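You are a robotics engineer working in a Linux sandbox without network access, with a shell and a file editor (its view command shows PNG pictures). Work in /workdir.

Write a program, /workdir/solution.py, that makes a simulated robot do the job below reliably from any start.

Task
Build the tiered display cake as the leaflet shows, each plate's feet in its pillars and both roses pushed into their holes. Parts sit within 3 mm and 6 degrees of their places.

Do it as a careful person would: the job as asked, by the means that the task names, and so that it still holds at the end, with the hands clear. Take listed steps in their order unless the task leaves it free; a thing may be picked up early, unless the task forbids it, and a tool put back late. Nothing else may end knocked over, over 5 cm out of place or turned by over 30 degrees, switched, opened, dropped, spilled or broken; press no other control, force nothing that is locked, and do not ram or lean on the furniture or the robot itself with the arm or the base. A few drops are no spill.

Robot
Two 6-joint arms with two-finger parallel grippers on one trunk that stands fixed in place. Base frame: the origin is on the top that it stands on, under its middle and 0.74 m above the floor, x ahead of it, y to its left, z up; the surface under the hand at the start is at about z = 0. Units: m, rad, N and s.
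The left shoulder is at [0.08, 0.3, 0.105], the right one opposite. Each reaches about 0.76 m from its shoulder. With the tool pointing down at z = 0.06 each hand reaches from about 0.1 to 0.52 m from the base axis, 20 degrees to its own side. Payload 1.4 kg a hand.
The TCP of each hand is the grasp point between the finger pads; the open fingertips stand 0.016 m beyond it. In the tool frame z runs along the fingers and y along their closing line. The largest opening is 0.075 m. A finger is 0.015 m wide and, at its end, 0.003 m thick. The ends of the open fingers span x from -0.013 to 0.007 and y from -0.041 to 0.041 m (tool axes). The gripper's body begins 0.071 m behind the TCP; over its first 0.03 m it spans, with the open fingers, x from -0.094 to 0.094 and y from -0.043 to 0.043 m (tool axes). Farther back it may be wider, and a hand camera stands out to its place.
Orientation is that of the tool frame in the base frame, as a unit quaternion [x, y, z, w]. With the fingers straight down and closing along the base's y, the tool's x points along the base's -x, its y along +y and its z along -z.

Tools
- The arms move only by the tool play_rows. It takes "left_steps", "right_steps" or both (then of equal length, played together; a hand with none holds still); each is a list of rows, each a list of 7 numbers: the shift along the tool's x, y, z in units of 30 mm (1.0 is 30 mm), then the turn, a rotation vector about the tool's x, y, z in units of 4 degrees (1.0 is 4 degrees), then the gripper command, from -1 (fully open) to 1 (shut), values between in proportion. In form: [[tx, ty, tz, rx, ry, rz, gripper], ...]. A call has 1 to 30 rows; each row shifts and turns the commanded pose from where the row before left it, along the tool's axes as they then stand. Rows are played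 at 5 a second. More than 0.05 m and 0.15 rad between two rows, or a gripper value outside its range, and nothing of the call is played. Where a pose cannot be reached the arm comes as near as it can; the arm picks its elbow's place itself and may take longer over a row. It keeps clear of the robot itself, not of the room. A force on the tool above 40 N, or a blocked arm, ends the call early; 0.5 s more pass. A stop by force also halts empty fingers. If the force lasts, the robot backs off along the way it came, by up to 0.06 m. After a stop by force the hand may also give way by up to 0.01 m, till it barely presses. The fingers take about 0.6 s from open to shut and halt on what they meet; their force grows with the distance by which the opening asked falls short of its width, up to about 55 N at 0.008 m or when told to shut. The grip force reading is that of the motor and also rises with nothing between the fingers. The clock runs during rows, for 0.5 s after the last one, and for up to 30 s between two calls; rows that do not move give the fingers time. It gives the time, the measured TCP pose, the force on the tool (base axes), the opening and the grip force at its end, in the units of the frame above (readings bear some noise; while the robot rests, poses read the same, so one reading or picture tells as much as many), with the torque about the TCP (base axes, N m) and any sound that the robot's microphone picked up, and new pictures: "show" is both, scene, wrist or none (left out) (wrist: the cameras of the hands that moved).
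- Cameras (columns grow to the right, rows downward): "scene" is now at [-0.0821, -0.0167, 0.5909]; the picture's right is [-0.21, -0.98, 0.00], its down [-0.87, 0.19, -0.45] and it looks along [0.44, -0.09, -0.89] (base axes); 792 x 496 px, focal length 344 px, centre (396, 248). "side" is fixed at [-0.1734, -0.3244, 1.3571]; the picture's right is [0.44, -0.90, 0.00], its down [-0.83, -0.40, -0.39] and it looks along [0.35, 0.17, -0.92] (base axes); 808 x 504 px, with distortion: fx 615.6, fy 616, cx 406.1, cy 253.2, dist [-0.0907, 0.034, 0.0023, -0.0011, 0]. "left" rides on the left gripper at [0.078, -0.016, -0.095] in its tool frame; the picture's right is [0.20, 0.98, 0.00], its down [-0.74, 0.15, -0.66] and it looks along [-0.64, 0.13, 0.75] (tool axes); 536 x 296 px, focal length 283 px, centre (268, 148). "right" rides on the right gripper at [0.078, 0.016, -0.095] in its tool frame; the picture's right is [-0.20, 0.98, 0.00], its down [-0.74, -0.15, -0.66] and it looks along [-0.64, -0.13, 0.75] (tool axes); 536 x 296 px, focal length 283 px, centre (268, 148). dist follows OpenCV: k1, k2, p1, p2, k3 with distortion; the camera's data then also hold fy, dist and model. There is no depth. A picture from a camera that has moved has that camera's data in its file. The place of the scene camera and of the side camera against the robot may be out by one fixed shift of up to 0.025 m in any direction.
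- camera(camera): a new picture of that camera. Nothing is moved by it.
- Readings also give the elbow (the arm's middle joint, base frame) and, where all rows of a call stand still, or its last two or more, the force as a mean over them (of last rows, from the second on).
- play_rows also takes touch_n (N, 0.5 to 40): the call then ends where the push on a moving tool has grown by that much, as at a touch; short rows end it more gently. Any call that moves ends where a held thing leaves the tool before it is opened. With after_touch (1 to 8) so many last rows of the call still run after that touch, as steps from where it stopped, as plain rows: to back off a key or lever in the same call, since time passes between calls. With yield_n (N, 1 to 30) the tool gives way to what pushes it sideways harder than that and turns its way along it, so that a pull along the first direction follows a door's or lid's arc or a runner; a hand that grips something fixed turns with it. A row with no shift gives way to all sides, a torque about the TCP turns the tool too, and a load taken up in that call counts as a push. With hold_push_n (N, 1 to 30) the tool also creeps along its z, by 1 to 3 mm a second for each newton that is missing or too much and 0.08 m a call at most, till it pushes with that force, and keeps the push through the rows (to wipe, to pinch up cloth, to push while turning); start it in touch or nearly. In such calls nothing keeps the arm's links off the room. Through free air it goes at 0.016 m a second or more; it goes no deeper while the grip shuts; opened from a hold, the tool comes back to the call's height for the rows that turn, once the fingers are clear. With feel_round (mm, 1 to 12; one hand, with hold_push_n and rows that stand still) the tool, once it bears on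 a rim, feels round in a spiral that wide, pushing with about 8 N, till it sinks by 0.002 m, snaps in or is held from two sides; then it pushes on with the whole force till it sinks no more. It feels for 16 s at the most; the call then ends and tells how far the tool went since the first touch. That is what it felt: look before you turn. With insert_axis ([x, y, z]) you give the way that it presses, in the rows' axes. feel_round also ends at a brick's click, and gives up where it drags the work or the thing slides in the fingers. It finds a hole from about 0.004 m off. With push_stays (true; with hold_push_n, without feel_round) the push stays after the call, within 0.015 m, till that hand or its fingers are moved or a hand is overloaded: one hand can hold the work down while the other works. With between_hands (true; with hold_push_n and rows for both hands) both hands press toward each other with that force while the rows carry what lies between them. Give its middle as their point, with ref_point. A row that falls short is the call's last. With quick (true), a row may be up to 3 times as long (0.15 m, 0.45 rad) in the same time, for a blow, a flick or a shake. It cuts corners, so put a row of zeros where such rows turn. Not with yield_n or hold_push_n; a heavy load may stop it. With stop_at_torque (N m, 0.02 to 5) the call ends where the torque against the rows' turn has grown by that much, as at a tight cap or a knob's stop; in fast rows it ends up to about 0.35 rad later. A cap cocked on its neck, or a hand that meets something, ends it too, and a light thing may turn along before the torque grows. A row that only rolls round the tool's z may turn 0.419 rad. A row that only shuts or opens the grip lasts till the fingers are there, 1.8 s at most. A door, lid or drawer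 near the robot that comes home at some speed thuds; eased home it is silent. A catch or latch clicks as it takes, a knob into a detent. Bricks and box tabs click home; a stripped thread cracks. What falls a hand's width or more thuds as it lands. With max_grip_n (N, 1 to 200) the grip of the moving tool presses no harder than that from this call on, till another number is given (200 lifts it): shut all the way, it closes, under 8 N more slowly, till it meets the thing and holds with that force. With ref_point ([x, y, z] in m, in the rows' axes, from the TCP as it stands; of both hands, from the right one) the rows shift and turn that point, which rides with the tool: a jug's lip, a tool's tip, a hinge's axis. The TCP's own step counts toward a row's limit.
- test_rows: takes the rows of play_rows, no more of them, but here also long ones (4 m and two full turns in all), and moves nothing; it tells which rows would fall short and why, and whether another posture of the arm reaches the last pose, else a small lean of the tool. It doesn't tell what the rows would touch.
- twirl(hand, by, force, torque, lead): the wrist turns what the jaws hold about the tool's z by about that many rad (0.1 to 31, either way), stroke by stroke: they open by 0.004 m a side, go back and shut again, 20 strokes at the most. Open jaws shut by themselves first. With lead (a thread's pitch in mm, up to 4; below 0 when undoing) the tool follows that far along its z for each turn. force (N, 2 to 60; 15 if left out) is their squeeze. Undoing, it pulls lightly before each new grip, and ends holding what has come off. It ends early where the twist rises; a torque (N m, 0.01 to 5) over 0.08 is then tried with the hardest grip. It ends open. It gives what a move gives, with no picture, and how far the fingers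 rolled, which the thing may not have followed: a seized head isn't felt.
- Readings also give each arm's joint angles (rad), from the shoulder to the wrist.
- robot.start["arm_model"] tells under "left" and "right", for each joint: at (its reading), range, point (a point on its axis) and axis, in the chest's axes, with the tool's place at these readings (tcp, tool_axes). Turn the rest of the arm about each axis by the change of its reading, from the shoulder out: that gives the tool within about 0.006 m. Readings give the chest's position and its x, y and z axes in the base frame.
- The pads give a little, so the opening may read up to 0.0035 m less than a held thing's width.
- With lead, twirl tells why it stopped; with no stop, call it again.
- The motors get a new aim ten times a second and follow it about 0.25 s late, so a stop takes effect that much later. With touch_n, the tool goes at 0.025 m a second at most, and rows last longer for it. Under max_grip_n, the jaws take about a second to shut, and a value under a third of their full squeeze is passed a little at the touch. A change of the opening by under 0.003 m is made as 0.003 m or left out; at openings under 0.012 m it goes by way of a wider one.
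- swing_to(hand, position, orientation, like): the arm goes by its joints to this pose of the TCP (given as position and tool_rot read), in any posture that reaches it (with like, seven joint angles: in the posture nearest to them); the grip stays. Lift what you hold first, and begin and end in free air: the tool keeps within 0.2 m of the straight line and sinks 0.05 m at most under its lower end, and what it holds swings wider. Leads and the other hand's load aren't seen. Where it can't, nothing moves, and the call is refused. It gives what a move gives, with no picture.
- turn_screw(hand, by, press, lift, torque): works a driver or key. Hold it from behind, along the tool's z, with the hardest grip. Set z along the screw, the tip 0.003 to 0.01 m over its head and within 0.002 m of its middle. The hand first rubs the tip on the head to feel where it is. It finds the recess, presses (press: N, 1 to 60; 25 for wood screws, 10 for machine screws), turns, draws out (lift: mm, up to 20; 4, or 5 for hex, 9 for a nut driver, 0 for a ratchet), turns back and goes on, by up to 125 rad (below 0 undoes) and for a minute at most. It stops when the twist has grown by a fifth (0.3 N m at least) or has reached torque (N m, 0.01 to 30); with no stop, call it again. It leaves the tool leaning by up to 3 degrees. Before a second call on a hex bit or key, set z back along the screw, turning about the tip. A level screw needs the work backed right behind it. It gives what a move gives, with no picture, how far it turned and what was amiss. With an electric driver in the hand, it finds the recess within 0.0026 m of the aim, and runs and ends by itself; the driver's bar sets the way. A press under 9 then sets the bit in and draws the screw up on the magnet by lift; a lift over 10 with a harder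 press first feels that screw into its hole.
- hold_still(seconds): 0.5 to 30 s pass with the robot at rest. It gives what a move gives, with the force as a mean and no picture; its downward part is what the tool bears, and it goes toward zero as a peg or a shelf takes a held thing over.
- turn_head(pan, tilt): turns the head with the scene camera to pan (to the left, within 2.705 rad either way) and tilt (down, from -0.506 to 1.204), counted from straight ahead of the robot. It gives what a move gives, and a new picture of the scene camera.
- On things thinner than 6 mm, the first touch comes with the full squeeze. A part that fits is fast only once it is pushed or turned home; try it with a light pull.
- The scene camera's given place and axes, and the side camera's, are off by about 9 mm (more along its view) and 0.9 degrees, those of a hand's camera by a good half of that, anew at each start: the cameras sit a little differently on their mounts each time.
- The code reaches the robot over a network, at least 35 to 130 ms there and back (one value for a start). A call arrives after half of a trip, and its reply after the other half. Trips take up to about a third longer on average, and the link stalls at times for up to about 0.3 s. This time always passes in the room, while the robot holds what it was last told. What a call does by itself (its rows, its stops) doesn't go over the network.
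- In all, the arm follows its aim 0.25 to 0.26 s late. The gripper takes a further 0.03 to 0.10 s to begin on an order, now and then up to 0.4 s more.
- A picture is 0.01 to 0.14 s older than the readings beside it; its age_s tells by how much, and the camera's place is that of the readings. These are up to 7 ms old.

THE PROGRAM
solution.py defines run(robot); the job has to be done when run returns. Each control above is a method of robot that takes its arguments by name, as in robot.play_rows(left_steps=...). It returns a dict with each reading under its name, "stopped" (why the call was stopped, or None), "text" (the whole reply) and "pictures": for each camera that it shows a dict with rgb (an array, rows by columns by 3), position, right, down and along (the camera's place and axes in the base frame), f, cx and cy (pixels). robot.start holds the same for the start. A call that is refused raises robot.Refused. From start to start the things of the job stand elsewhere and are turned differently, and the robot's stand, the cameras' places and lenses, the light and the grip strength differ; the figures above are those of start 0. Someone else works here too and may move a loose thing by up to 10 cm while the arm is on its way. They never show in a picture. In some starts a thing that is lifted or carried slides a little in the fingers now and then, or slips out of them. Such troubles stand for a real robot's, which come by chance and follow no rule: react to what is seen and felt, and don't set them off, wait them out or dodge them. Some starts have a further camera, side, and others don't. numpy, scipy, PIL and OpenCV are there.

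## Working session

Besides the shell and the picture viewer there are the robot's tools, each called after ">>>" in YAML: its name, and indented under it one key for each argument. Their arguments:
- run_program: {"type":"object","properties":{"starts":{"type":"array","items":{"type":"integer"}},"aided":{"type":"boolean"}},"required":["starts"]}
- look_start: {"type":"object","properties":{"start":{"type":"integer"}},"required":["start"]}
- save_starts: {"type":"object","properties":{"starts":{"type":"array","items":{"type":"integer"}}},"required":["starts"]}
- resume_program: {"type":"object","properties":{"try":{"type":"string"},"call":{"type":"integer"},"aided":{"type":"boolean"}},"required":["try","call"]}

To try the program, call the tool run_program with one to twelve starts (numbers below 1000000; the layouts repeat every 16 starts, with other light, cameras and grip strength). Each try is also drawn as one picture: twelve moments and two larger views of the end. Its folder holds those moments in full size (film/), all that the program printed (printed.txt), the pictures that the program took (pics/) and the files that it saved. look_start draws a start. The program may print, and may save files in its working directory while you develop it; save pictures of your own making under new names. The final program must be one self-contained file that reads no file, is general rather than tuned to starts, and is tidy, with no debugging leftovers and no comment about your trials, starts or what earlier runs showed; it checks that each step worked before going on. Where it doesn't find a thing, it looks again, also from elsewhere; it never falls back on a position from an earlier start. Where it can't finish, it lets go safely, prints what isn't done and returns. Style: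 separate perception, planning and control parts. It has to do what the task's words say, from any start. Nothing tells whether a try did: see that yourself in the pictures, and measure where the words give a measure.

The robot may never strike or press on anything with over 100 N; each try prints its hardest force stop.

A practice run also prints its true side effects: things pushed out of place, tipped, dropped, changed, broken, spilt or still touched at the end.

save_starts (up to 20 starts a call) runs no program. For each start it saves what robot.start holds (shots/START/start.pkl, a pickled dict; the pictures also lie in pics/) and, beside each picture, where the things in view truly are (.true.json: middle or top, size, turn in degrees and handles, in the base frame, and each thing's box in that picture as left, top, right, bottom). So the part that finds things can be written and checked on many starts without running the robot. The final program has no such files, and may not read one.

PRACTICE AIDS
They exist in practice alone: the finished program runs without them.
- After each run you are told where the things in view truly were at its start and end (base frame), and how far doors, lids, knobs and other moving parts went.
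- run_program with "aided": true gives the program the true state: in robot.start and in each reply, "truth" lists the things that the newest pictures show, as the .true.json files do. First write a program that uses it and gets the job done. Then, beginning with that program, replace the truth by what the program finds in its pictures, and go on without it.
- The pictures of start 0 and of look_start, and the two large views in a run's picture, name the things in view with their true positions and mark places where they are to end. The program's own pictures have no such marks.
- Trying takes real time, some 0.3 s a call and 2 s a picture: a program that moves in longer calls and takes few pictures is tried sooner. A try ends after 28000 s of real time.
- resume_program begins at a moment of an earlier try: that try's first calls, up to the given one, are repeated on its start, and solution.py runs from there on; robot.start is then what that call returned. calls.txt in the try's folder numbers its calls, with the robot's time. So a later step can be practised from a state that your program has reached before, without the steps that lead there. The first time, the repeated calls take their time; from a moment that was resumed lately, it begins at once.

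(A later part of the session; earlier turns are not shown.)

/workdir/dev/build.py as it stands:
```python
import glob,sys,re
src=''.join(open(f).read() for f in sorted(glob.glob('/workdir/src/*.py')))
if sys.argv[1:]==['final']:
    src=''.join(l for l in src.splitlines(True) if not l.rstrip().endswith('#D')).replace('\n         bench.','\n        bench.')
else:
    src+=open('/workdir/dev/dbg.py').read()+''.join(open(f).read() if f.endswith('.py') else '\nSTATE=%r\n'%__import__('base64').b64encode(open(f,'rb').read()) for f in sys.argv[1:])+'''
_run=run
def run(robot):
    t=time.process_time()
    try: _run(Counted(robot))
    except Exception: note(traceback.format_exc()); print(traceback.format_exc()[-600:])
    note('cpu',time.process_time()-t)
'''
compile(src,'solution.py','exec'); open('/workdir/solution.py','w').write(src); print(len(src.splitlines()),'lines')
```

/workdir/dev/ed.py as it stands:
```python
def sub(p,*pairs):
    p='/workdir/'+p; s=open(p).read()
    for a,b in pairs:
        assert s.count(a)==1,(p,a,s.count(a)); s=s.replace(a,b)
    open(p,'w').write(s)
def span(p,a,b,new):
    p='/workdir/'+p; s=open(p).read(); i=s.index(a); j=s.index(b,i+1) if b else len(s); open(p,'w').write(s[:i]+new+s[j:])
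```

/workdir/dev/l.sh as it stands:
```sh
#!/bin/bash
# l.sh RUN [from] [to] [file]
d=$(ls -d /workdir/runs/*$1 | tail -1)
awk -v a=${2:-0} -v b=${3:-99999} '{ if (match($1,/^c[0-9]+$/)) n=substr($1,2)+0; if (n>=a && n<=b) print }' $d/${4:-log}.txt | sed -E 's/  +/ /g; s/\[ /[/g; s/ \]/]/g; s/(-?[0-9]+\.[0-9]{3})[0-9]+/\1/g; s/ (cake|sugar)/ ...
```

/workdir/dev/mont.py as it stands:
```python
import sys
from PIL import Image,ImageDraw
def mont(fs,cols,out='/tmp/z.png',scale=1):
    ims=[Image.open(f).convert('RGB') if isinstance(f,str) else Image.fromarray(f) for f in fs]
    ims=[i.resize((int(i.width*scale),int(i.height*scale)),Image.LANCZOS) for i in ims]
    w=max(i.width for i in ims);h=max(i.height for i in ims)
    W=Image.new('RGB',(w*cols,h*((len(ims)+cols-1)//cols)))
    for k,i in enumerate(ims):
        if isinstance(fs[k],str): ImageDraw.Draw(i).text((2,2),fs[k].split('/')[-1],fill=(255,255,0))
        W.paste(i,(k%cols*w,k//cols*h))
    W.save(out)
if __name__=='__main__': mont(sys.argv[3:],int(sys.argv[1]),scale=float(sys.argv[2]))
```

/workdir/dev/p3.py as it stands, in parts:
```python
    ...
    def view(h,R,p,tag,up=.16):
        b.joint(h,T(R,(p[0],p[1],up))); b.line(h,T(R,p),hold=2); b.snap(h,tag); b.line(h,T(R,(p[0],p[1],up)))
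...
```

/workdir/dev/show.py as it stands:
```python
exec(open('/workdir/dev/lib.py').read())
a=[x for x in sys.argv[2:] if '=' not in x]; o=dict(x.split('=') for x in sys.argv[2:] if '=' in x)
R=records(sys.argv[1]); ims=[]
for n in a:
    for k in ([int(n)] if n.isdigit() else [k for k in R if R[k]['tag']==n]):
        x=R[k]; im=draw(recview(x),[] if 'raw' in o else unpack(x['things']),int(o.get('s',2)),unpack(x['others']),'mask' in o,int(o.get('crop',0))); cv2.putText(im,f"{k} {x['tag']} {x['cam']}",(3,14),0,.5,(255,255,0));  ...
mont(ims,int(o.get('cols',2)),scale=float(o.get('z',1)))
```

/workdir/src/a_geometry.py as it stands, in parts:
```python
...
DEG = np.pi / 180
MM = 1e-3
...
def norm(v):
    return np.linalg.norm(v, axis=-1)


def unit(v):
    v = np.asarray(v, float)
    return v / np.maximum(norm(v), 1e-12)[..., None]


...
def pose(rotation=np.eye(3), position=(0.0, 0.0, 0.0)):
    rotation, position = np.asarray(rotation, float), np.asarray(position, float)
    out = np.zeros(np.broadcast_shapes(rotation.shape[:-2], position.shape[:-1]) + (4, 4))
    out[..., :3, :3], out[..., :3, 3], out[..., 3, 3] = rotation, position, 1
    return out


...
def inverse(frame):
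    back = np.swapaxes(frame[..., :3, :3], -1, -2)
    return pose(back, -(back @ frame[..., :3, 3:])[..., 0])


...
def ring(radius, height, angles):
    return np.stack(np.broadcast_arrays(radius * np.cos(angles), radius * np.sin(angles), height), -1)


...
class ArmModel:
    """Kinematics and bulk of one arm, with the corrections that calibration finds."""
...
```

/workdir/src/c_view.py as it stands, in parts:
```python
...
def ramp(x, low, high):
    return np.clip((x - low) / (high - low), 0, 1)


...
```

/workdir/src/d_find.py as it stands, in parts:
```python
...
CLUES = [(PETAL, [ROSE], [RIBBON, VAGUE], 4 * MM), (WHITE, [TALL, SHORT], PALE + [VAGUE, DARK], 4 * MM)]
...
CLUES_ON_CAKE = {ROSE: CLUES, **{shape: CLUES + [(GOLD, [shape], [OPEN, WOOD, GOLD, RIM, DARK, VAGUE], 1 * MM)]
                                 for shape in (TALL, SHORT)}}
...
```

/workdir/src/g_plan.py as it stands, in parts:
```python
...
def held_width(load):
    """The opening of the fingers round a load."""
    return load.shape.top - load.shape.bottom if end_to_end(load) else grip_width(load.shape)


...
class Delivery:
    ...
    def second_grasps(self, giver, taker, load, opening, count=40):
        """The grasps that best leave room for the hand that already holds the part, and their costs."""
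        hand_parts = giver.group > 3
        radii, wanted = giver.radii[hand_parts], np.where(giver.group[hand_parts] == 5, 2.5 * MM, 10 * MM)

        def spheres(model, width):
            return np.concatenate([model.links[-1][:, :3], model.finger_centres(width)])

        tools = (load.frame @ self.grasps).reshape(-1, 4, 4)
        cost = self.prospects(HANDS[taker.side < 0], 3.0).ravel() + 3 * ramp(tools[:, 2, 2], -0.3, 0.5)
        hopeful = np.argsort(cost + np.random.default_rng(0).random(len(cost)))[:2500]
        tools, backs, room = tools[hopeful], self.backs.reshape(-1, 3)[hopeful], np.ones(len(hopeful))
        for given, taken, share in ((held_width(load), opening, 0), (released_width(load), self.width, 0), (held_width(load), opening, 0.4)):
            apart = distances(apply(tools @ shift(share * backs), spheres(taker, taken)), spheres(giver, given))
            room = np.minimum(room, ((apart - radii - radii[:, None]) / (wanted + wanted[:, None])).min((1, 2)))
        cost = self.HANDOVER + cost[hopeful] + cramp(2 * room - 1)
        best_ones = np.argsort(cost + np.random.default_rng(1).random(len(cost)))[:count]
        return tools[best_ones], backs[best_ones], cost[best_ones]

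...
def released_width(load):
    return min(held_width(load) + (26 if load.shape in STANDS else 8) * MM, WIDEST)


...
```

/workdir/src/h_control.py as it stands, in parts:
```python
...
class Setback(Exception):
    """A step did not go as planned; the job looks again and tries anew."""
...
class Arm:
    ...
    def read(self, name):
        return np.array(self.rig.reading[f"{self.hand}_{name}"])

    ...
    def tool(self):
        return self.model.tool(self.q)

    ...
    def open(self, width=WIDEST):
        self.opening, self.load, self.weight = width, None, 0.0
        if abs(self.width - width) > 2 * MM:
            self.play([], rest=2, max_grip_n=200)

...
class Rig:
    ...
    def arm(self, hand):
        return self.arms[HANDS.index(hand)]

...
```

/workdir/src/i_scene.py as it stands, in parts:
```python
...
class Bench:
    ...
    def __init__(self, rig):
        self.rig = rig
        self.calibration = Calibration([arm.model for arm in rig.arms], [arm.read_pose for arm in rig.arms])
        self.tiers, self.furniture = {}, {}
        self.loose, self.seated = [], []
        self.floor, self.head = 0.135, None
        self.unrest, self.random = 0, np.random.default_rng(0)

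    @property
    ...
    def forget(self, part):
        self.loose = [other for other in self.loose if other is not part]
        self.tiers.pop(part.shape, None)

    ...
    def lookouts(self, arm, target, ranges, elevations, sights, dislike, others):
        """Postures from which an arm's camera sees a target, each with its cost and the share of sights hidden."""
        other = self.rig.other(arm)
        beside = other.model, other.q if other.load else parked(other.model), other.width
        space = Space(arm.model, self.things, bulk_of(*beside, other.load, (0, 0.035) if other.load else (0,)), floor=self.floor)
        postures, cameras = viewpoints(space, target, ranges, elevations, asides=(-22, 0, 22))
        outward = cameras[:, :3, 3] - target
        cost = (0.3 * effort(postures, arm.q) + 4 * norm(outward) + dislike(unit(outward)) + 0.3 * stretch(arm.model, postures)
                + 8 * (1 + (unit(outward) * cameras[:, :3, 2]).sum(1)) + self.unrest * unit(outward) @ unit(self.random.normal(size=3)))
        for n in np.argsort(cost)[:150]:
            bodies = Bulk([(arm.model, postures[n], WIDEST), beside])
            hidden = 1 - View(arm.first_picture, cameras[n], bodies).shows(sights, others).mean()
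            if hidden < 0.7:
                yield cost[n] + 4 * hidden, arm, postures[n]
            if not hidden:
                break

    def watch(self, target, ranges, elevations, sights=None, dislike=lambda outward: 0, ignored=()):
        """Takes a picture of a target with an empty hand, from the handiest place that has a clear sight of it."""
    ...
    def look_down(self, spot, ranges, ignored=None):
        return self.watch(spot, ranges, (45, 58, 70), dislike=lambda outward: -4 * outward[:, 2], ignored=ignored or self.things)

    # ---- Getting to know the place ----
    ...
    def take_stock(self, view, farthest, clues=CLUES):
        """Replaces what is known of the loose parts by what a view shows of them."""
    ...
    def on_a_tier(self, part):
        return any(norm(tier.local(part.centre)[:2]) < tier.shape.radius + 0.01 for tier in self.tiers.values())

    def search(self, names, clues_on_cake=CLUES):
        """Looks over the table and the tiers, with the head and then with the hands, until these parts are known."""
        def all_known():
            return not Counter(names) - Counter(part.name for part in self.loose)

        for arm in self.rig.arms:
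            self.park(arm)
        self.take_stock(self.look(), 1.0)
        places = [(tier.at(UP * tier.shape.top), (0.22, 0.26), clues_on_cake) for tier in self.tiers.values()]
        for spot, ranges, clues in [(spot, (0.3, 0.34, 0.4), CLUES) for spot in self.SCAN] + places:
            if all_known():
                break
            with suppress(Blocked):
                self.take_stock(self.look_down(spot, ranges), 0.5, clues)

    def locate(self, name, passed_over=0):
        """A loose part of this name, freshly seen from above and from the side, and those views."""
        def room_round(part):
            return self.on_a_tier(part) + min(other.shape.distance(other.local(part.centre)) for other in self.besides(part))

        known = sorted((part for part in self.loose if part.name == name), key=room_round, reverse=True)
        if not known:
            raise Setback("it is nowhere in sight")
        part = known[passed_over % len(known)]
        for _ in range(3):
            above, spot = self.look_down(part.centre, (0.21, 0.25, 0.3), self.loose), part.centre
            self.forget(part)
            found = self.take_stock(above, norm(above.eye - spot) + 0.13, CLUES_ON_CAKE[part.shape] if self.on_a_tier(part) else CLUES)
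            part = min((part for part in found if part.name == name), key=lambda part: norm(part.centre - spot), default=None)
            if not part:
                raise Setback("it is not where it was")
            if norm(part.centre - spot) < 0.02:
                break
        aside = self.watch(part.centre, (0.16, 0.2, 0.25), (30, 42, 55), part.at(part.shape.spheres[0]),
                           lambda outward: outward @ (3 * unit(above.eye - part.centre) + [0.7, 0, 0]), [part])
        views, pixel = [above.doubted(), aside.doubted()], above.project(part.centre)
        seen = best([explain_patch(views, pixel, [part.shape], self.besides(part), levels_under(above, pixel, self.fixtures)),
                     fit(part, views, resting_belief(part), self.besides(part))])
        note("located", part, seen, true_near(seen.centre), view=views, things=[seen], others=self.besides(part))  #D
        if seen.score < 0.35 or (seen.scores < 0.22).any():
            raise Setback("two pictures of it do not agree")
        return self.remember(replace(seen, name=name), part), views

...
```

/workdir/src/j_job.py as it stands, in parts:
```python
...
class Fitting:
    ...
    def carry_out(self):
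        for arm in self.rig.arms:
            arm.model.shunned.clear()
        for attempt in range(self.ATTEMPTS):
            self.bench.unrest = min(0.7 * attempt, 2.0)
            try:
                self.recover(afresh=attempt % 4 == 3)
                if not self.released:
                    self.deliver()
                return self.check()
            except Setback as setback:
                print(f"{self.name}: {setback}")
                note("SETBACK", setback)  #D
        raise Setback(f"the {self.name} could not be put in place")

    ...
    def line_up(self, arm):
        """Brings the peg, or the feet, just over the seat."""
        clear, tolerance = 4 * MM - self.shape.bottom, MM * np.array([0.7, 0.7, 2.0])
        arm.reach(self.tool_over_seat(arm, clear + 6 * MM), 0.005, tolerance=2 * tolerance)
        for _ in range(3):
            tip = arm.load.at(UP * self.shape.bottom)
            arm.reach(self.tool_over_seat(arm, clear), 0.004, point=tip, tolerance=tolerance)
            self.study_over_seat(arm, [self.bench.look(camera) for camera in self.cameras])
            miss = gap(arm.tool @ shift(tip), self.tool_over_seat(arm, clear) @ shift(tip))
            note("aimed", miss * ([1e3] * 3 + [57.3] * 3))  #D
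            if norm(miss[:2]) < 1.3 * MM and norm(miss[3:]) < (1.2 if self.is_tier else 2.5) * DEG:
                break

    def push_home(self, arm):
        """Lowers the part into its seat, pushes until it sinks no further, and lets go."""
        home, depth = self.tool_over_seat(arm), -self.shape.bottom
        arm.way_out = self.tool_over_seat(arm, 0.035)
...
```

```bash
cd /workdir && python3 dev/show.py 032_start9 99 100 raw=1 z=0.7 && cp /tmp/z.png /tmp/m1.png; python3 dev/show.py 032_start2 159 160 163 164 raw=1 z=0.7; ls runs/032_start9/film | head -20
```

```text
00_0s.png
01_44s.png
02_109s.png
03_163s.png
04_233s.png
05_342s.png
06_528s.png
07_712s.png
08_887s.png
09_1037s.png
10_1268s.png
11_1419s.png
```

View /tmp/m1.png

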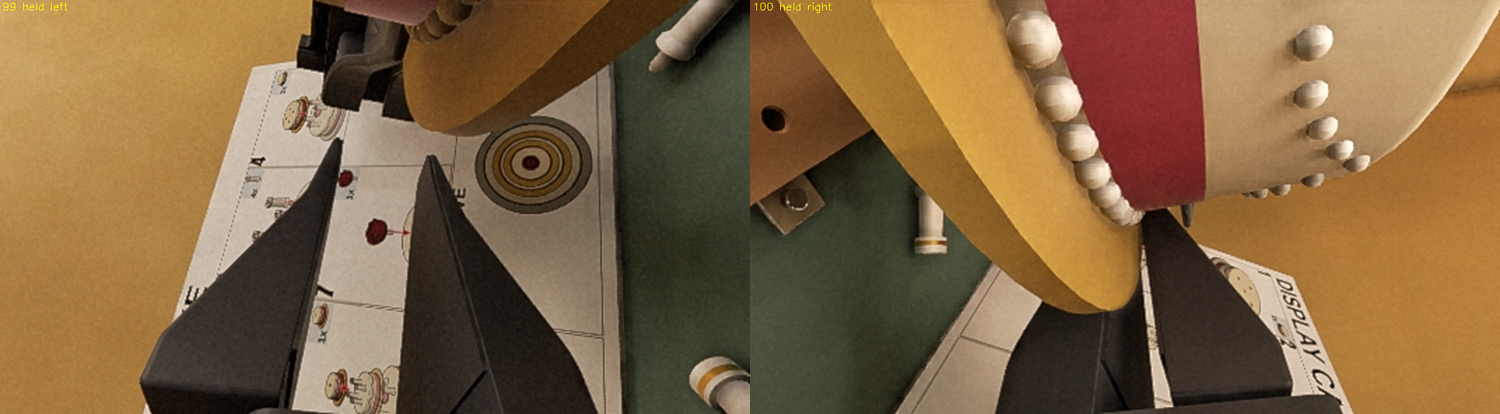

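View /tmp/z.png

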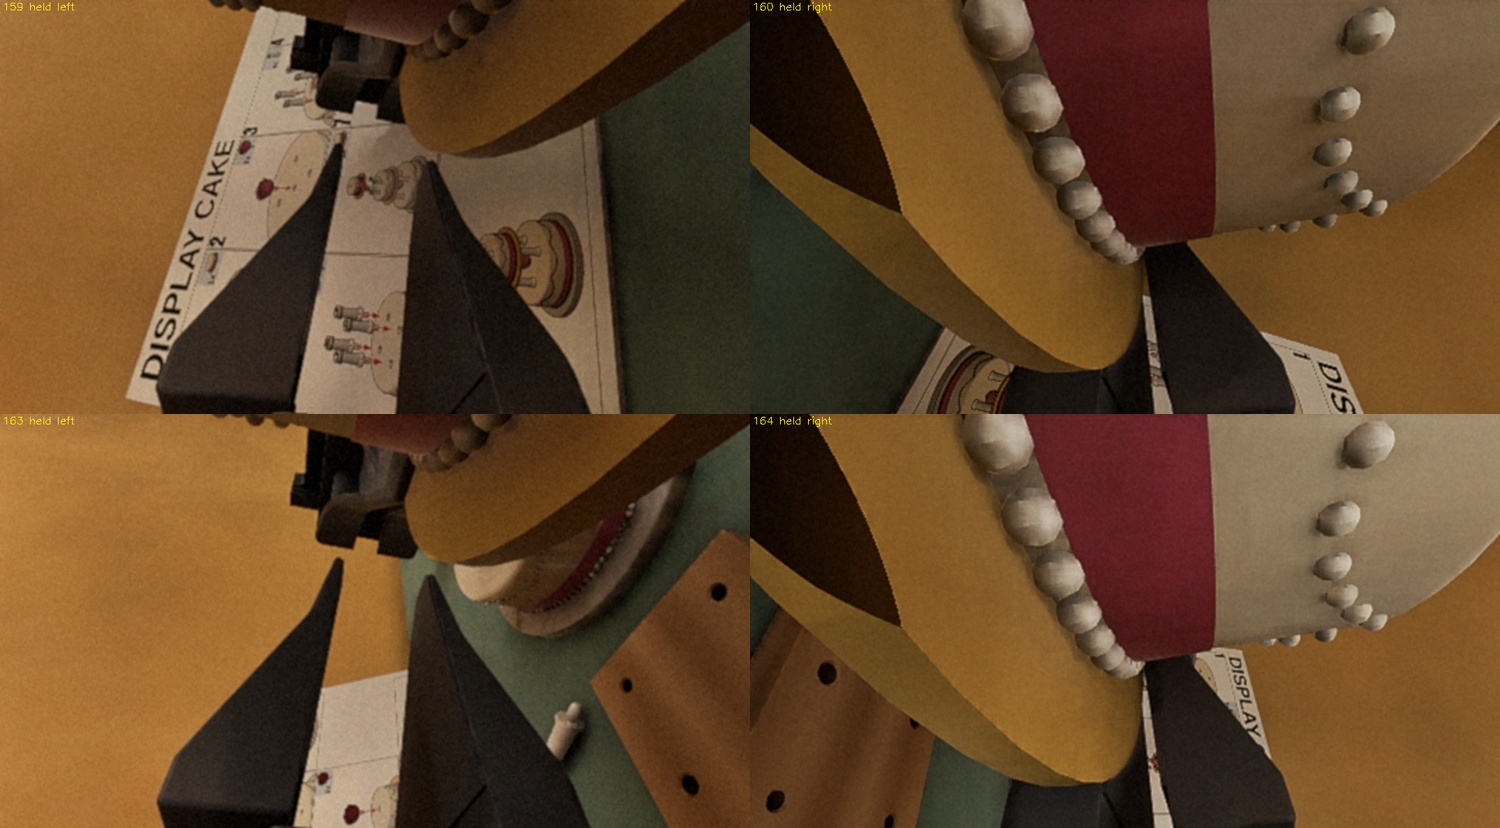

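```bash
cd /workdir && cat > /tmp/g.py <<'EOF'
exec(open('/workdir/dev/lib.py').read())
import re
for d in sorted(glob.glob('/workdir/runs/0[23]*')):
    if d.split('/')[-1]<'024': continue
    L=open(d+'/log.txt').read().splitlines(); T={int(l.split()[0][1:]):l for l in open(d+'/trace.txt') if l[0]=='c'}
    last=None; step=''
    for l in L:
        if 'checkpoint' in l: step=l
        m=re.search(r'TRUE (middle|top) cake tier \[(.*?)\]',l)
        if m: last=np.array(eval(m.group(2))); kind=l.split()[1]
        if ' gripped ' in l and 'tier' in step:
            c=int(l.split()[0][1:]); t=T[c]; nums=[np.array(x.split(),float) for x in re.findall(r'\[(.*?)\]',t)]
            R=ArmModel(t.split()[1]).tool(nums[2]*DEG)[:3,:3]; v=(last*1e3-nums[0])@R
            print(d[-12:],c,step.split()[3],kind,t.split()[1],'w',l.split()[2],v.round(0),'bearing %.0f'%np.degrees(np.arctan2(v[0],v[2])),'edge r %.1f'%(norm(v[::2]-ArmModel.FINGER[:,:2]*1e3)-ArmModel.FINGER[:,2]*1e3).min())
EOF
python3 /tmp/g.py | grep -E "middle"
```

```text
s/024_start1 305 middle hover right w 0.0035 [72. 20. -7.] bearing 95 edge r 64.6
s/024_start1 349 middle held left w 0.0033 [ 77. -20.  17.] bearing 78 edge r 69.9
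s/024_start3 306 middle hover right w 0.0036 [73. 19.  4.] bearing 87 edge r 65.0
s/024_start3 374 middle held left w 0.0036 [ 74. -20.   2.] bearing 89 edge r 66.7
s/024_start5 348 middle hover right w 0.0034 [75. 18. -3.] bearing 92 edge r 68.0
s/024_start5 377 middle held left w 0.0036 [ 71. -20.  19.] bearing 75 edge r 64.0
s/024_start5 429 middle hover left w 0.0036 [ 76. -19.  -2.] bearing 92 edge r 68.8
/025_start12 319 middle hover right w 0.0036 [73. 17. -1.] bearing 91 edge r 65.7
/025_start12 353 middle held left w 0.0034 [ 74. -20.  19.] bearing 76 edge r 67.3
s/025_start7 311 middle hover right w 0.0036 [75. 20. -1.] bearing 91 edge r 67.8
s/025_start7 332 middle held left w 0.0034 [ 76. -19.  17.] bearing 77 edge r 68.3
s/025_start8 285 middle hover right w 0.0035 [73. 17. -1.] bearing 91 edge r 65.4
s/025_start8 318 middle held left w 0.0035 [ 75. -19.   0.] bearing 90 edge r 67.8Traceback (most recent call last):
  File "/tmp/g.py", line 5, in <module>
    L=open(d+'/log.txt').read().splitlines(); T={int(l.split()[0][1:]):l for l in open(d+'/trace.txt') if l[0]=='c'}
                                                                                  ~~~~^^^^^^^^^^^^^^^^
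FileNotFoundError: [Errno 2] No such file or directory: '/workdir/runs/026_start13/trace.txt'
```

```bash
cd /workdir && sed -i "s/<'024'/<'028'/" /tmp/g.py; python3 /tmp/g.py | grep -E "middle held"
```

```text
s/028_start0 367 middle held left w 0.0032 [ 77. -19.  21.] bearing 75 edge r 70.4
s/028_start4 351 middle held left w 0.0111 [ 77. -21.  -1.] bearing 91 edge r 69.1
s/028_start4 382 middle held left w 0.0036 [-72.  20.  40.] bearing -61 edge r 67.3
/030_start10 315 middle held left w 0.0034 [ 76. -19.  16.] bearing 78 edge r 68.1
/030_start11 336 middle held left w 0.0034 [ 72. -18.  20.] bearing 74 edge r 64.8
/030_start14 348 middle held left w 0.0036 [ 72. -18.   1.] bearing 89 edge r 64.6
/030_start15 385 middle held left w 0.0034 [ 77. -20.  -3.] bearing 92 edge r 69.1
s/030_start2 534 middle held left w 0.0035 [ 75. -20.  -1.] bearing 91 edge r 67.1
s/030_start6 311 middle held left w 0.0034 [ 75. -18.  -4.] bearing 93 edge r 68.0
s/030_start9 617 middle held left w 0.0035 [ 76. -19.  -3.] bearing 92 edge r 68.4
s/032_start2 491 middle held left w 0.0115 [ 75. -19.  -1.] bearing 91 edge r 67.4
s/032_start2 522 middle held left w 0.0133 [ 73. -20.  -1.] bearing 91 edge r 66.0
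s/032_start2 548 middle held left w 0.0035 [ 73. -20.   2.] bearing 88 edge r 65.7
s/032_start9 336 middle held left w 0.0101 [ 75. -21.  -1.] bearing 91 edge r 67.1
s/032_start9 360 middle held left w 0.0035 [ 74. -20.   0.] bearing 90 edge r 67.0
```

```bash
cd /workdir && cat >> /tmp/g.py <<'EOF'
            if kind=='held':
                o=[T[k] for k in T if k<c and T[k].split()[1]!=t.split()[1]][-1]; on=[np.array(x.split(),float) for x in re.findall(r'\[(.*?)\]',o)]
                A=pose(R,nums[0]*MM); B=pose(ArmModel(o.split()[1]).tool(on[2]*DEG)[:3,:3],on[0]*MM); rel=inverse(A)@B
                print('      middle held q',nums[2],'other at',(rel[:3,3]*1e3).round(),'z',rel[:3,2].round(2),'x',rel[:3,0].round(2))
EOF
python3 /tmp/g.py | grep -E "middle held" | cut -c1-170; grep -E "^(335|336|337) " runs/032_start9/calls.txt | cut -c1-400;  grep -E "^(359|360|361) " runs/032_start9/calls.txt | cut -c1-400
```

```text
s/028_start0 367 middle held left w 0.0032 [ 77. -19.  21.] bearing 75 edge r 70.4
      middle held q [  7.  19. 142. -70. -75. -90.] other at [-2. -3. 36.] z [-0.19 -0.01 -0.98] x [ 0.98  0.02 -0.19]
s/028_start4 351 middle held left w 0.0111 [ 77. -21.  -1.] bearing 91 edge r 69.1
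      middle held q [  4.  19. 144. -73. -68. -90.] other at [10. -1. 23.] z [-0.28  0.   -0.96] x [ 0.96 -0.02 -0.28]
s/028_start4 382 middle held left w 0.0036 [-72.  20.  40.] bearing -61 edge r 67.3
      middle held q [ 14.  -1. 156. -64. -67.  91.] other at [-42.   2. 104.] z [ 0.88 -0.   -0.47] x [-0.47  0.01 -0.88]
/030_start10 315 middle held left w 0.0034 [ 76. -19.  16.] bearing 78 edge r 68.1
      middle held q [-46.  63.  59. -34. -45. -93.] other at [49.  2. 85.] z [-0.92  0.01 -0.39] x [ 0.39 -0.   -0.92]
/030_start11 336 middle held left w 0.0034 [ 72. -18.  20.] bearing 74 edge r 64.8
      middle held q [-41.  65.  63. -41. -35. -93.] other at [40.  3. 86.] z [-0.91  0.01 -0.41] x [ 0.41 -0.02 -0.91]
/030_start14 348 middle held left w 0.0036 [ 72. -18.   1.] bearing 89 edge r 64.6
      middle held q [ 15.  21. 143. -74. -69. -91.] other at [38. -0. 71.] z [-0.87  0.   -0.48] x [ 0.48 -0.02 -0.87]
/030_start15 385 middle held left w 0.0034 [ 77. -20.  -3.] bearing 92 edge r 69.1
      middle held q [ 17.   0. 158. -68. -69. -90.] other at [ 9. -1. 34.] z [-0.47  0.   -0.88] x [ 0.88 -0.02 -0.47]
s/030_start2 534 middle held left w 0.0035 [ 75. -20.  -1.] bearing 91 edge r 67.1
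      middle held q [  9.  -1. 161. -70. -53. -90.] other at [ 8. -1. 32.] z [-0.41 -0.01 -0.91] x [ 0.91 -0.   -0.41]
s/030_start6 311 middle held left w 0.0034 [ 75. -18.  -4.] bearing 93 edge r 68.0
      middle held q [  14.   28.  142.  -87.  -74. -100.] other at [32. -1. 56.] z [-0.8  -0.03 -0.6 ] x [ 0.6   0.01 -0.8 ]
s/030_start9 617 middle held left w 0.0035 [ 76. -19.  -3.] bearing 92 edge r 68.4
      middle held q [  1.  13. 158. -86. -56. -96.] other at [ 9. -1. 34.] z [-0.45 -0.01 -0.89] x [ 0.89  0.02 -0.45]
s/032_start2 491 middle held left w 0.0115 [ 75. -19.  -1.] bearing 91 edge r 67.4
      middle held q [  4.  23. 146. -85. -66. -96.] other at [ 6. -1. 22.] z [-0.3   0.01 -0.95] x [ 0.95  0.01 -0.3 ]
s/032_start2 522 middle held left w 0.0133 [ 73. -20.  -1.] bearing 91 edge r 66.0
      middle held q [-15.  -2. 158. -67. -75. -90.] other at [ 3.  0. 17.] z [-0.24 -0.   -0.97] x [ 0.97 -0.03 -0.24]
s/032_start2 548 middle held left w 0.0035 [ 73. -20.   2.] bearing 88 edge r 65.7
      middle held q [  4.  -3. 159. -66. -38. -89.] other at [41.  0. 65.] z [-0.9   0.   -0.44] x [ 0.44 -0.01 -0.9 ]
s/032_start9 336 middle held left w 0.0101 [ 75. -21.  -1.] bearing 91 edge r 67.1
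      middle held q [  1.  18. 151. -87. -65. -97.] other at [ 5. -0. 26.] z [-0.3  -0.   -0.95] x [ 0.95 -0.01 -0.3 ]
s/032_start9 360 middle held left w 0.0035 [ 74. -20.   0.] bearing 90 edge r 67.0
      middle held q [ 10.  -8. 160. -60. -73. -89.] other at [48. -2. 70.] z [-0.93 -0.01 -0.37] x [ 0.37 -0.   -0.93]
335 780.1 s play_rows
336 786.4 s play_rows
337 787.5 s play_rows
359 838.4 s play_rows
360 840.0 s play_rows
361 841.0 s play_rows
```

```bash
cd /workdir && cat > /tmp/e8.py <<'EOF'
exec(open('/workdir/dev/ed.py').read())
sub('src/g_plan.py',
('''        for given, taken, share in ((held_width(load), opening, 0), (released_width(load), self.width, 0), (held_width(load), opening, 0.4)):
''','''        held = held_width(load)
        for given, taken, share in ((held, opening, 0.4), (held, opening, 0), (held, self.width, 0), (released_width(load), self.width, 0)):
'''))
EOF
python3 /tmp/e8.py; W=170 dev/l.sh 032_start2 268 425 | grep -v -E "stock \[\]"; python3 dev/show.py 032_start2 88 89 92 93 101 102 z=0.6 mask=1
```

```text
c268 lowered .000 [.413 -.579 -.113 .203 .224 -.220] 
c273 anchor .735 [-.195 -.136 -.039 -.201 -.027 -.082] 
c273 anchor .829 [.418 -.203 -.378 .212 -.123 -.] 
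c273 check <tall pillar [.273 -.186 .082] tilt 1.2 az 102 s .50> [.590 .339 1.168] TRUE tall pillar [.273, -.186, .083] tilt 0 yaw -163.0 [.42 .57] #85 #86
c273 checkpoint 4 tall pillar 
c277 stock [<tall pillar [.134 .320 .031] tilt .8 az 130 s .63>] #87
c281 located <tall pillar [.134 .320 .031] tilt .8 az 130 s .63> <tall pillar [.134 .319 .031] tilt .6 az 116 s .46> TRUE tall pillar [.134, .32, .032] tilt 0 yaw 35.0 #8
c281 SETBACK two pictures of it do not agree 
c285 stock [<tall pillar [.133 .32 .030] tilt 1.0 az 123 s .65>] #90
c289 located <tall pillar [.133 .32 .030] tilt 1.0 az 123 s .65> <tall pillar [.134 .319 .031] tilt .8 az 128 s .46> TRUE tall pillar [.134, .32, .032] tilt 0 yaw 35.0 #9
c289 SETBACK two pictures of it do not agree 
c291 SETBACK it is not where it was 
c293 stock [<red rose [.135 -.089 .018] tilt .0 az 56 s .87> <short pillar [.161 .054 .008] tilt 90.4 az 125 s .65> <short pillar [.373 .350 .008] tilt 90.9 az 46 s .67> 
c295 stock [<short pillar [.373 .347 .009] tilt 89.8 az 45 s .70>] #95
c297 stock [<short pillar [.372 .348 .007] tilt 90.8 az 46 s .63>] #96
c299 stock [<short pillar [.216 .023 .008] tilt 91.0 az 87 s .64> <short pillar [.415 .007 .008] tilt 90.6 az 16 s .65>] #97
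c306 stock [<short pillar [.372 .348 .009] tilt 90.4 az 46 s .52>] #100
c308 stock [<short pillar [.371 .347 .009] tilt 90.0 az 46 s .69> <tall pillar [.133 .318 .031] tilt 1.0 az 45 s .48>] #101
c311 stock [<short pillar [.371 .348 .007] tilt 90.5 az 48 s .48>] #102
c311 SETBACK it is not where it was 
c314 stock [<red rose [.135 -.089 .018] tilt .0 az 60 s .88> <short pillar [.161 .054 .008] tilt 90.4 az 125 s .64> <short pillar [.373 .350 .008] tilt 90.9 az 46 s .67> 
c316 stock [<short pillar [.379 .353 .009] tilt 89.9 az -134 s .45>] #104
c320 stock [<red rose [.120 -.087 .012] tilt 54.0 az -28 s .63> <short pillar [.415 .006 .008] tilt 92.8 az 17 s .78> <short pillar [.216 .023 .008] tilt 90.3 az 85 s .51
c328 stock [<short pillar [.215 .026 .009] tilt 91.3 az 87 s .62> <short pillar [.161 .055 .009] tilt 90.4 az 126 s .51>] #110
c330 stock [<red rose [.135 -.089 .018] tilt .1 az -16 s .61> <short pillar [.161 .054 .010] tilt 89.8 az 125 s .58> <short pillar [.215 .024 .008] tilt 91.8 az 87 s .67>
c336 stock [<red rose [.121 -.085 .012] tilt 54.0 az -28 s .69>] #114
c337 anchoring right [.9 -.3 .5 -.2 .5 .8] 0 
c341 SETBACK it is nowhere in sight 
c344 stock [<red rose [.135 -.089 .018] tilt .0 az 59 s .87> <short pillar [.161 .054 .008] tilt 90.3 az 125 s .65> <short pillar [.373 .350 .008] tilt 90.8 az 46 s .66> 
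c346 stock [<short pillar [.373 .346 .008] tilt 91.5 az 45 s .54>] #118
c348 stock [<short pillar [.373 .348 .006] tilt 91.5 az 46 s .66>] #119
c350 stock [<red rose [.117 -.087 .015] tilt 84.0 az -25 s .61> <short pillar [.415 .008 .008] tilt 93.1 az 17 s .79> <short pillar [.157 .055 .006] tilt 91.9 az 126 s .4
c356 stock [<short pillar [.375 .347 .007] tilt 90.0 az 48 s .52>] #123
c359 stock [<red rose [.135 -.103 .012] tilt 54.0 az 61 s .45> <short pillar [.374 .349 .008] tilt 90.5 az 46 s .58>] #124
c362 stock [<red rose [.136 -.088 .018] tilt .0 az 129 s .58> <short pillar [.161 .053 .009] tilt 89.8 az 126 s .60> <short pillar [.215 .024 .009] tilt 90.4 az 87 s .64>
c368 stock [<short pillar [.215 .024 .008] tilt 91.9 az 87 s .56> <short pillar [.414 .007 .008] tilt 90.6 az 16 s .58>] #128
c372 SETBACK it is nowhere in sight 
c375 stock [<red rose [.135 -.089 .018] tilt .0 az 47 s .83> <short pillar [.161 .054 .008] tilt 90.4 az 125 s .66> <short pillar [.373 .350 .008] tilt 90.9 az 46 s .67> 
c377 stock [<short pillar [.374 .346 .007] tilt 90.0 az 47 s .46>] #132
c379 stock [<short pillar [.414 .007 .01] tilt 90.7 az 18 s .56>] #133
c381 stock [<short pillar [.216 .023 .008] tilt 90.7 az 87 s .56> <short pillar [.415 .006 .009] tilt 90.3 az 16 s .65>] #134
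c389 stock [<short pillar [.378 .350 .006] tilt 91.2 az 47 s .58> <tall pillar [.134 .319 .030] tilt .3 az -169 s .48>] #137
c391 stock [<tall pillar [.134 .319 .031] tilt .8 az 131 s .64>] #138
c395 located <tall pillar [.134 .319 .031] tilt .8 az 131 s .64> <tall pillar [.133 .320 .028] tilt 1.7 az 118 s .65> TRUE tall pillar [.134, .32, .032] tilt 0 yaw 35.0 #
c395 pick left 9.82 .033 [-.155 -.764 -.625] [.766 -. -.642 -.019 -. .021] 
c399 hover <tall pillar [.134 .318 .029] tilt 1.3 az 117 s .52> .39 TRUE tall pillar [.134, .32, .032] tilt 0 yaw 35.0 #141
c401 !! play_rows None [left hand out of reach, approached as far as the arm can: row 2 (row 2: the arm would meet the robot's body; short by .007 m and .0 rad)] 
c401 anchoring left [.4 -. -1.4 1.1 .4 .2] 0 
c402 SETBACK the left hand cannot get to it 
c406 stock [<tall pillar [.131 .317 .028] tilt 1.4 az 161 s .53>] #142
c410 located <tall pillar [.131 .317 .028] tilt 1.4 az 161 s .53> <tall pillar [.133 .318 .030] tilt 1.1 az 142 s .55> TRUE tall pillar [.134, .32, .032] tilt 0 yaw 35.0 
c410 pick left 13.5 .033 [-.223 -.737 -.637] [.766 . -.642 -.019 . .021] 
c414 hover <tall pillar [.134 .318 .029] tilt 1.0 az 157 s .48> .425 TRUE tall pillar [.134, .32, .032] tilt 0 yaw 35.0 #145
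c416 closing [-.812 .261 .222 .094 -.020 .131] 
c417 gripped .016 
c418 onward left 0 False [-.466 -.606 -.644] [.274 -.111 .092] 
```

View /tmp/z.png

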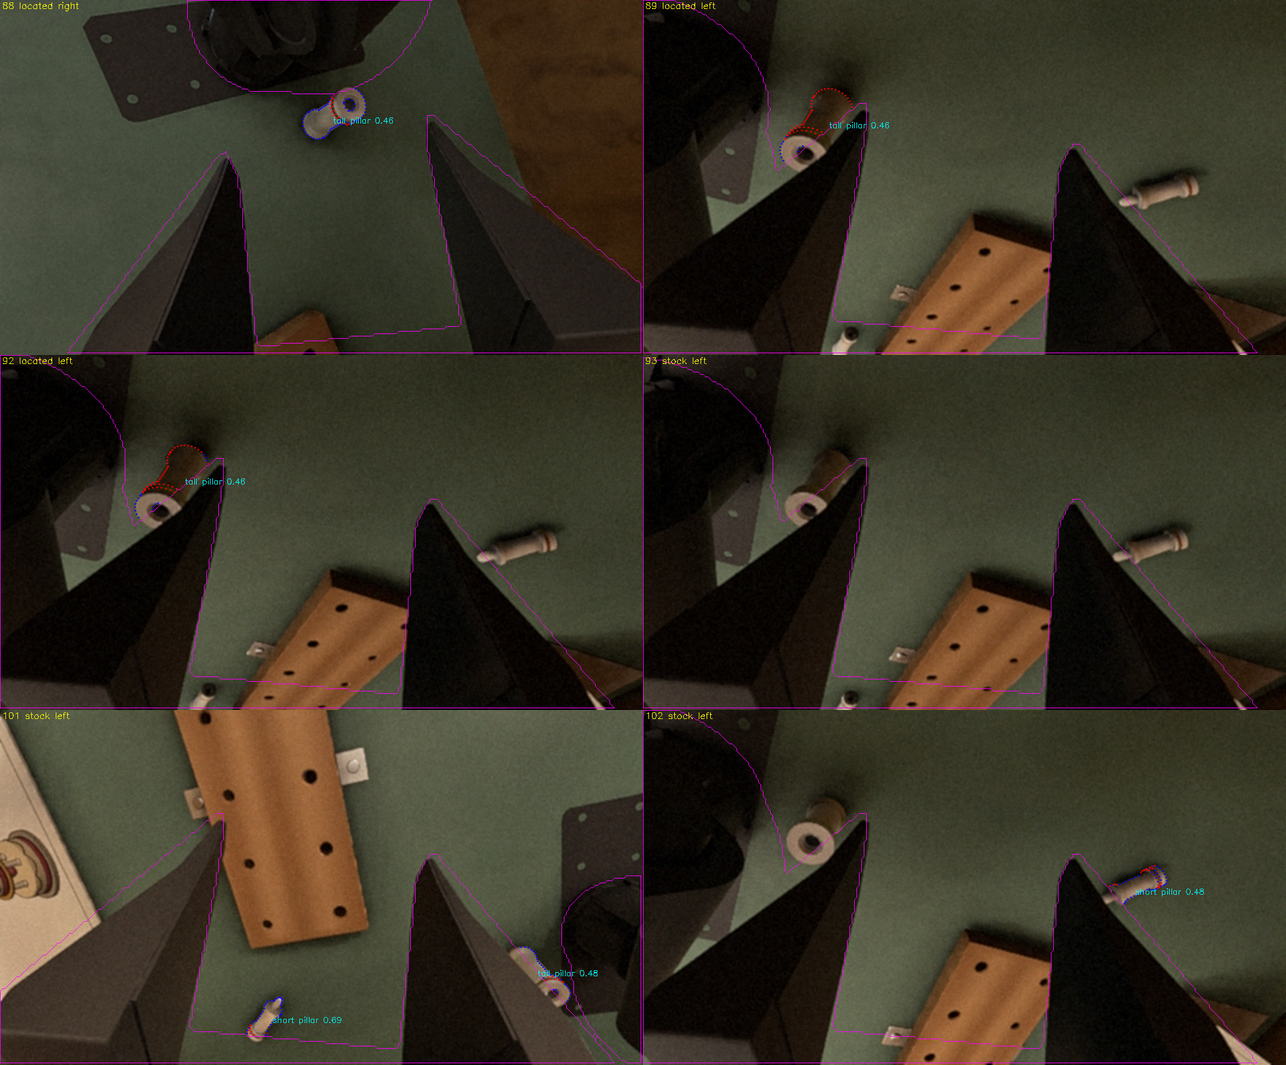

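```bash
cd /workdir && cat > /tmp/e9.py <<'EOF'
exec(open('/workdir/dev/ed.py').read())
sub('src/i_scene.py',
('''        self.unrest, self.random = 0, np.random.default_rng(0)
''','''        self.unrest, self.random, self.futile = 0, np.random.default_rng(0), []
'''),
('''                + 8 * (1 + (unit(outward) * cameras[:, :3, 2]).sum(1)) + self.unrest * unit(outward) @ unit(self.random.normal(size=3)))
''','''                + 8 * (1 + (unit(outward) * cameras[:, :3, 2]).sum(1)))
        cost += self.unrest * unit(outward) @ unit(self.random.normal(size=3))
        cost += sum(3 * ramp(norm(cameras[:, :3, 3] - eye), 0.15, 0.03) for spot, eye in self.futile if norm(spot - target) < 0.04)
'''),
('''        return self.watch(spot, ranges, (45, 58, 70), dislike=lambda outward: -4 * outward[:, 2], ignored=ignored or self.things)
''','''        sights = spot + ring(np.repeat([0, 0.025], [3, 6]), 0, np.arange(9))
        return self.watch(spot, ranges, (45, 58, 70), sights, lambda outward: -4 * outward[:, 2], ignored or self.things)
'''),
('''                self.take_stock(self.look_down(spot, ranges), 0.5, clues)
''','''                view = self.look_down(spot, ranges)
                self.take_stock(view, 0.5, clues)
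                if not all_known():
                    self.futile.append((spot, view.eye))
'''),
('''        for _ in range(3):
            above, spot = self.look_down(part.centre, (0.21, 0.25, 0.3), self.loose), part.centre
            self.forget(part)
            found = self.take_stock(above, norm(above.eye - spot) + 0.13, CLUES_ON_CAKE[part.shape] if self.on_a_tier(part) else CLUES)
            part = min((part for part in found if part.name == name), key=lambda part: norm(part.centre - spot), default=None)
            if not part:
                raise Setback("it is not where it was")
            if norm(part.centre - spot) < 0.02:
                break
''','''        for _ in range(3):
            above, spot = self.look_down(part.centre, (0.21, 0.25, 0.3), self.loose), part.centre
            self.forget(part)
            clues = CLUES_ON_CAKE[part.shape] if self.on_a_tier(part) else CLUES
            found = [part for part in self.take_stock(above, norm(above.eye - spot) + 0.13, clues) if part.name == name]
            part = min(found, key=lambda part: norm(part.centre - spot), default=part)
            if found and norm(part.centre - spot) < 0.02:
                break
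            self.futile.append((spot, above.eye))
        if not found:
            raise Setback("it is not where it was")
'''),
('''        if seen.score < 0.35 or (seen.scores < 0.22).any():
''','''        if seen.score < 0.35 or (seen.scores < 0.22).any():
            self.futile.append((part.centre, views[np.argmin(seen.scores)].eye))
'''))
sub('src/j_job.py',
('''            arm.model.shunned.clear()
''','''            arm.model.shunned.clear()
        self.bench.futile = []
'''))
EOF
python3 /tmp/e9.py; ls runs/032_start2/state*; python3 dev/build.py runs/032_start2/state_0273.pkl
```

```text
runs/032_start2/state_0095.pkl
runs/032_start2/state_0140.pkl
runs/032_start2/state_0179.pkl
runs/032_start2/state_0222.pkl
runs/032_start2/state_0273.pkl
runs/032_start2/state_0446.pkl
runs/032_start2/state_0573.pkl
runs/032_start2/state_0624.pkl
runs/032_start2/state_0665.pkl
runs/032_start2/state_0712.pkl
runs/032_start2/state_0744.pkl
runs/032_start2/state_0785.pkl
2334 lines
```

>>> resume_program:
  try: "032_start2"
  call: 273
  aided: true

```text
start 2: the program ran to its end; ended at 1522 s after 436 calls; force stops 0; side effects: none; picture: runs/033_start2/film.png
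truly, at the start (base frame, m): middle cake tier middle [0.29, -0.4, 0.063], turned -90.0 degrees; top cake tier middle [0.455, -0.405, 0.06], turned -90.0 degrees; tall pillar middle [0.427, 0.274, 0.032], turned 166.0 degrees; short pillar middle [0.373, 0.348, 0.009], turned 136.0 degrees; tall pillar middle [0.205, 0.271, 0.032], turned -3.0 degrees; short pillar middle [0.216, 0.025, 0.009], turned 177.0 degrees; tall pillar middle [0.16, 0.255, 0.032], turned -165.0 degrees; short pillar middle [0.415, 0.007, 0.009], turned 106.0 degrees; tall pillar middle [0.134, 0.32, 0.032], turned 35.0 degrees; short pillar middle [0.162, 0.054, 0.009], turned -145.0 degrees; pink sugar rose middle [0.491, -0.228, 0.019], turned 61.0 degrees; red sugar rose middle [0.136, -0.089, 0.019], turned 153.0 degrees; bottom cake tier middle [0.31, -0.15, 0.032], turned -90.0 degrees; leaflet middle [0.604, 0.053, 0.133], turned -90.0 degrees
truly, at the end (base frame, m): middle cake tier middle [0.309, -0.149, 0.135], turned -90.0 degrees; top cake tier middle [0.31, -0.149, 0.22], turned -90.0 degrees; tall pillar middle [0.347, -0.186, 0.083], turned 31.0 degrees; short pillar middle [0.332, -0.171, 0.176], turned -27.0 degrees; tall pillar middle [0.347, -0.113, 0.083], turned -2.0 degrees; short pillar middle [0.288, -0.127, 0.176], turned 101.0 degrees; tall pillar middle [0.273, -0.186, 0.083], turned -163.0 degrees; short pillar middle [0.332, -0.127, 0.176], turned -10.0 degrees; tall pillar middle [0.273, -0.113, 0.083], turned 25.0 degrees; short pillar middle [0.288, -0.171, 0.176], turned 149.0 degrees; pink sugar rose middle [0.31, -0.15, 0.07], turned 132.0 degrees; red sugar rose middle [0.31, -0.149, 0.25], turned 91.0 degrees; bottom cake tier middle [0.31,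 -0.15, 0.032], turned -90.0 degrees
tall pillar: the left hand cannot get to it
tall pillar: two pictures of it do not agree
tall pillar: the left hand cannot get to it
middle tier: the left hand cannot get to it
```

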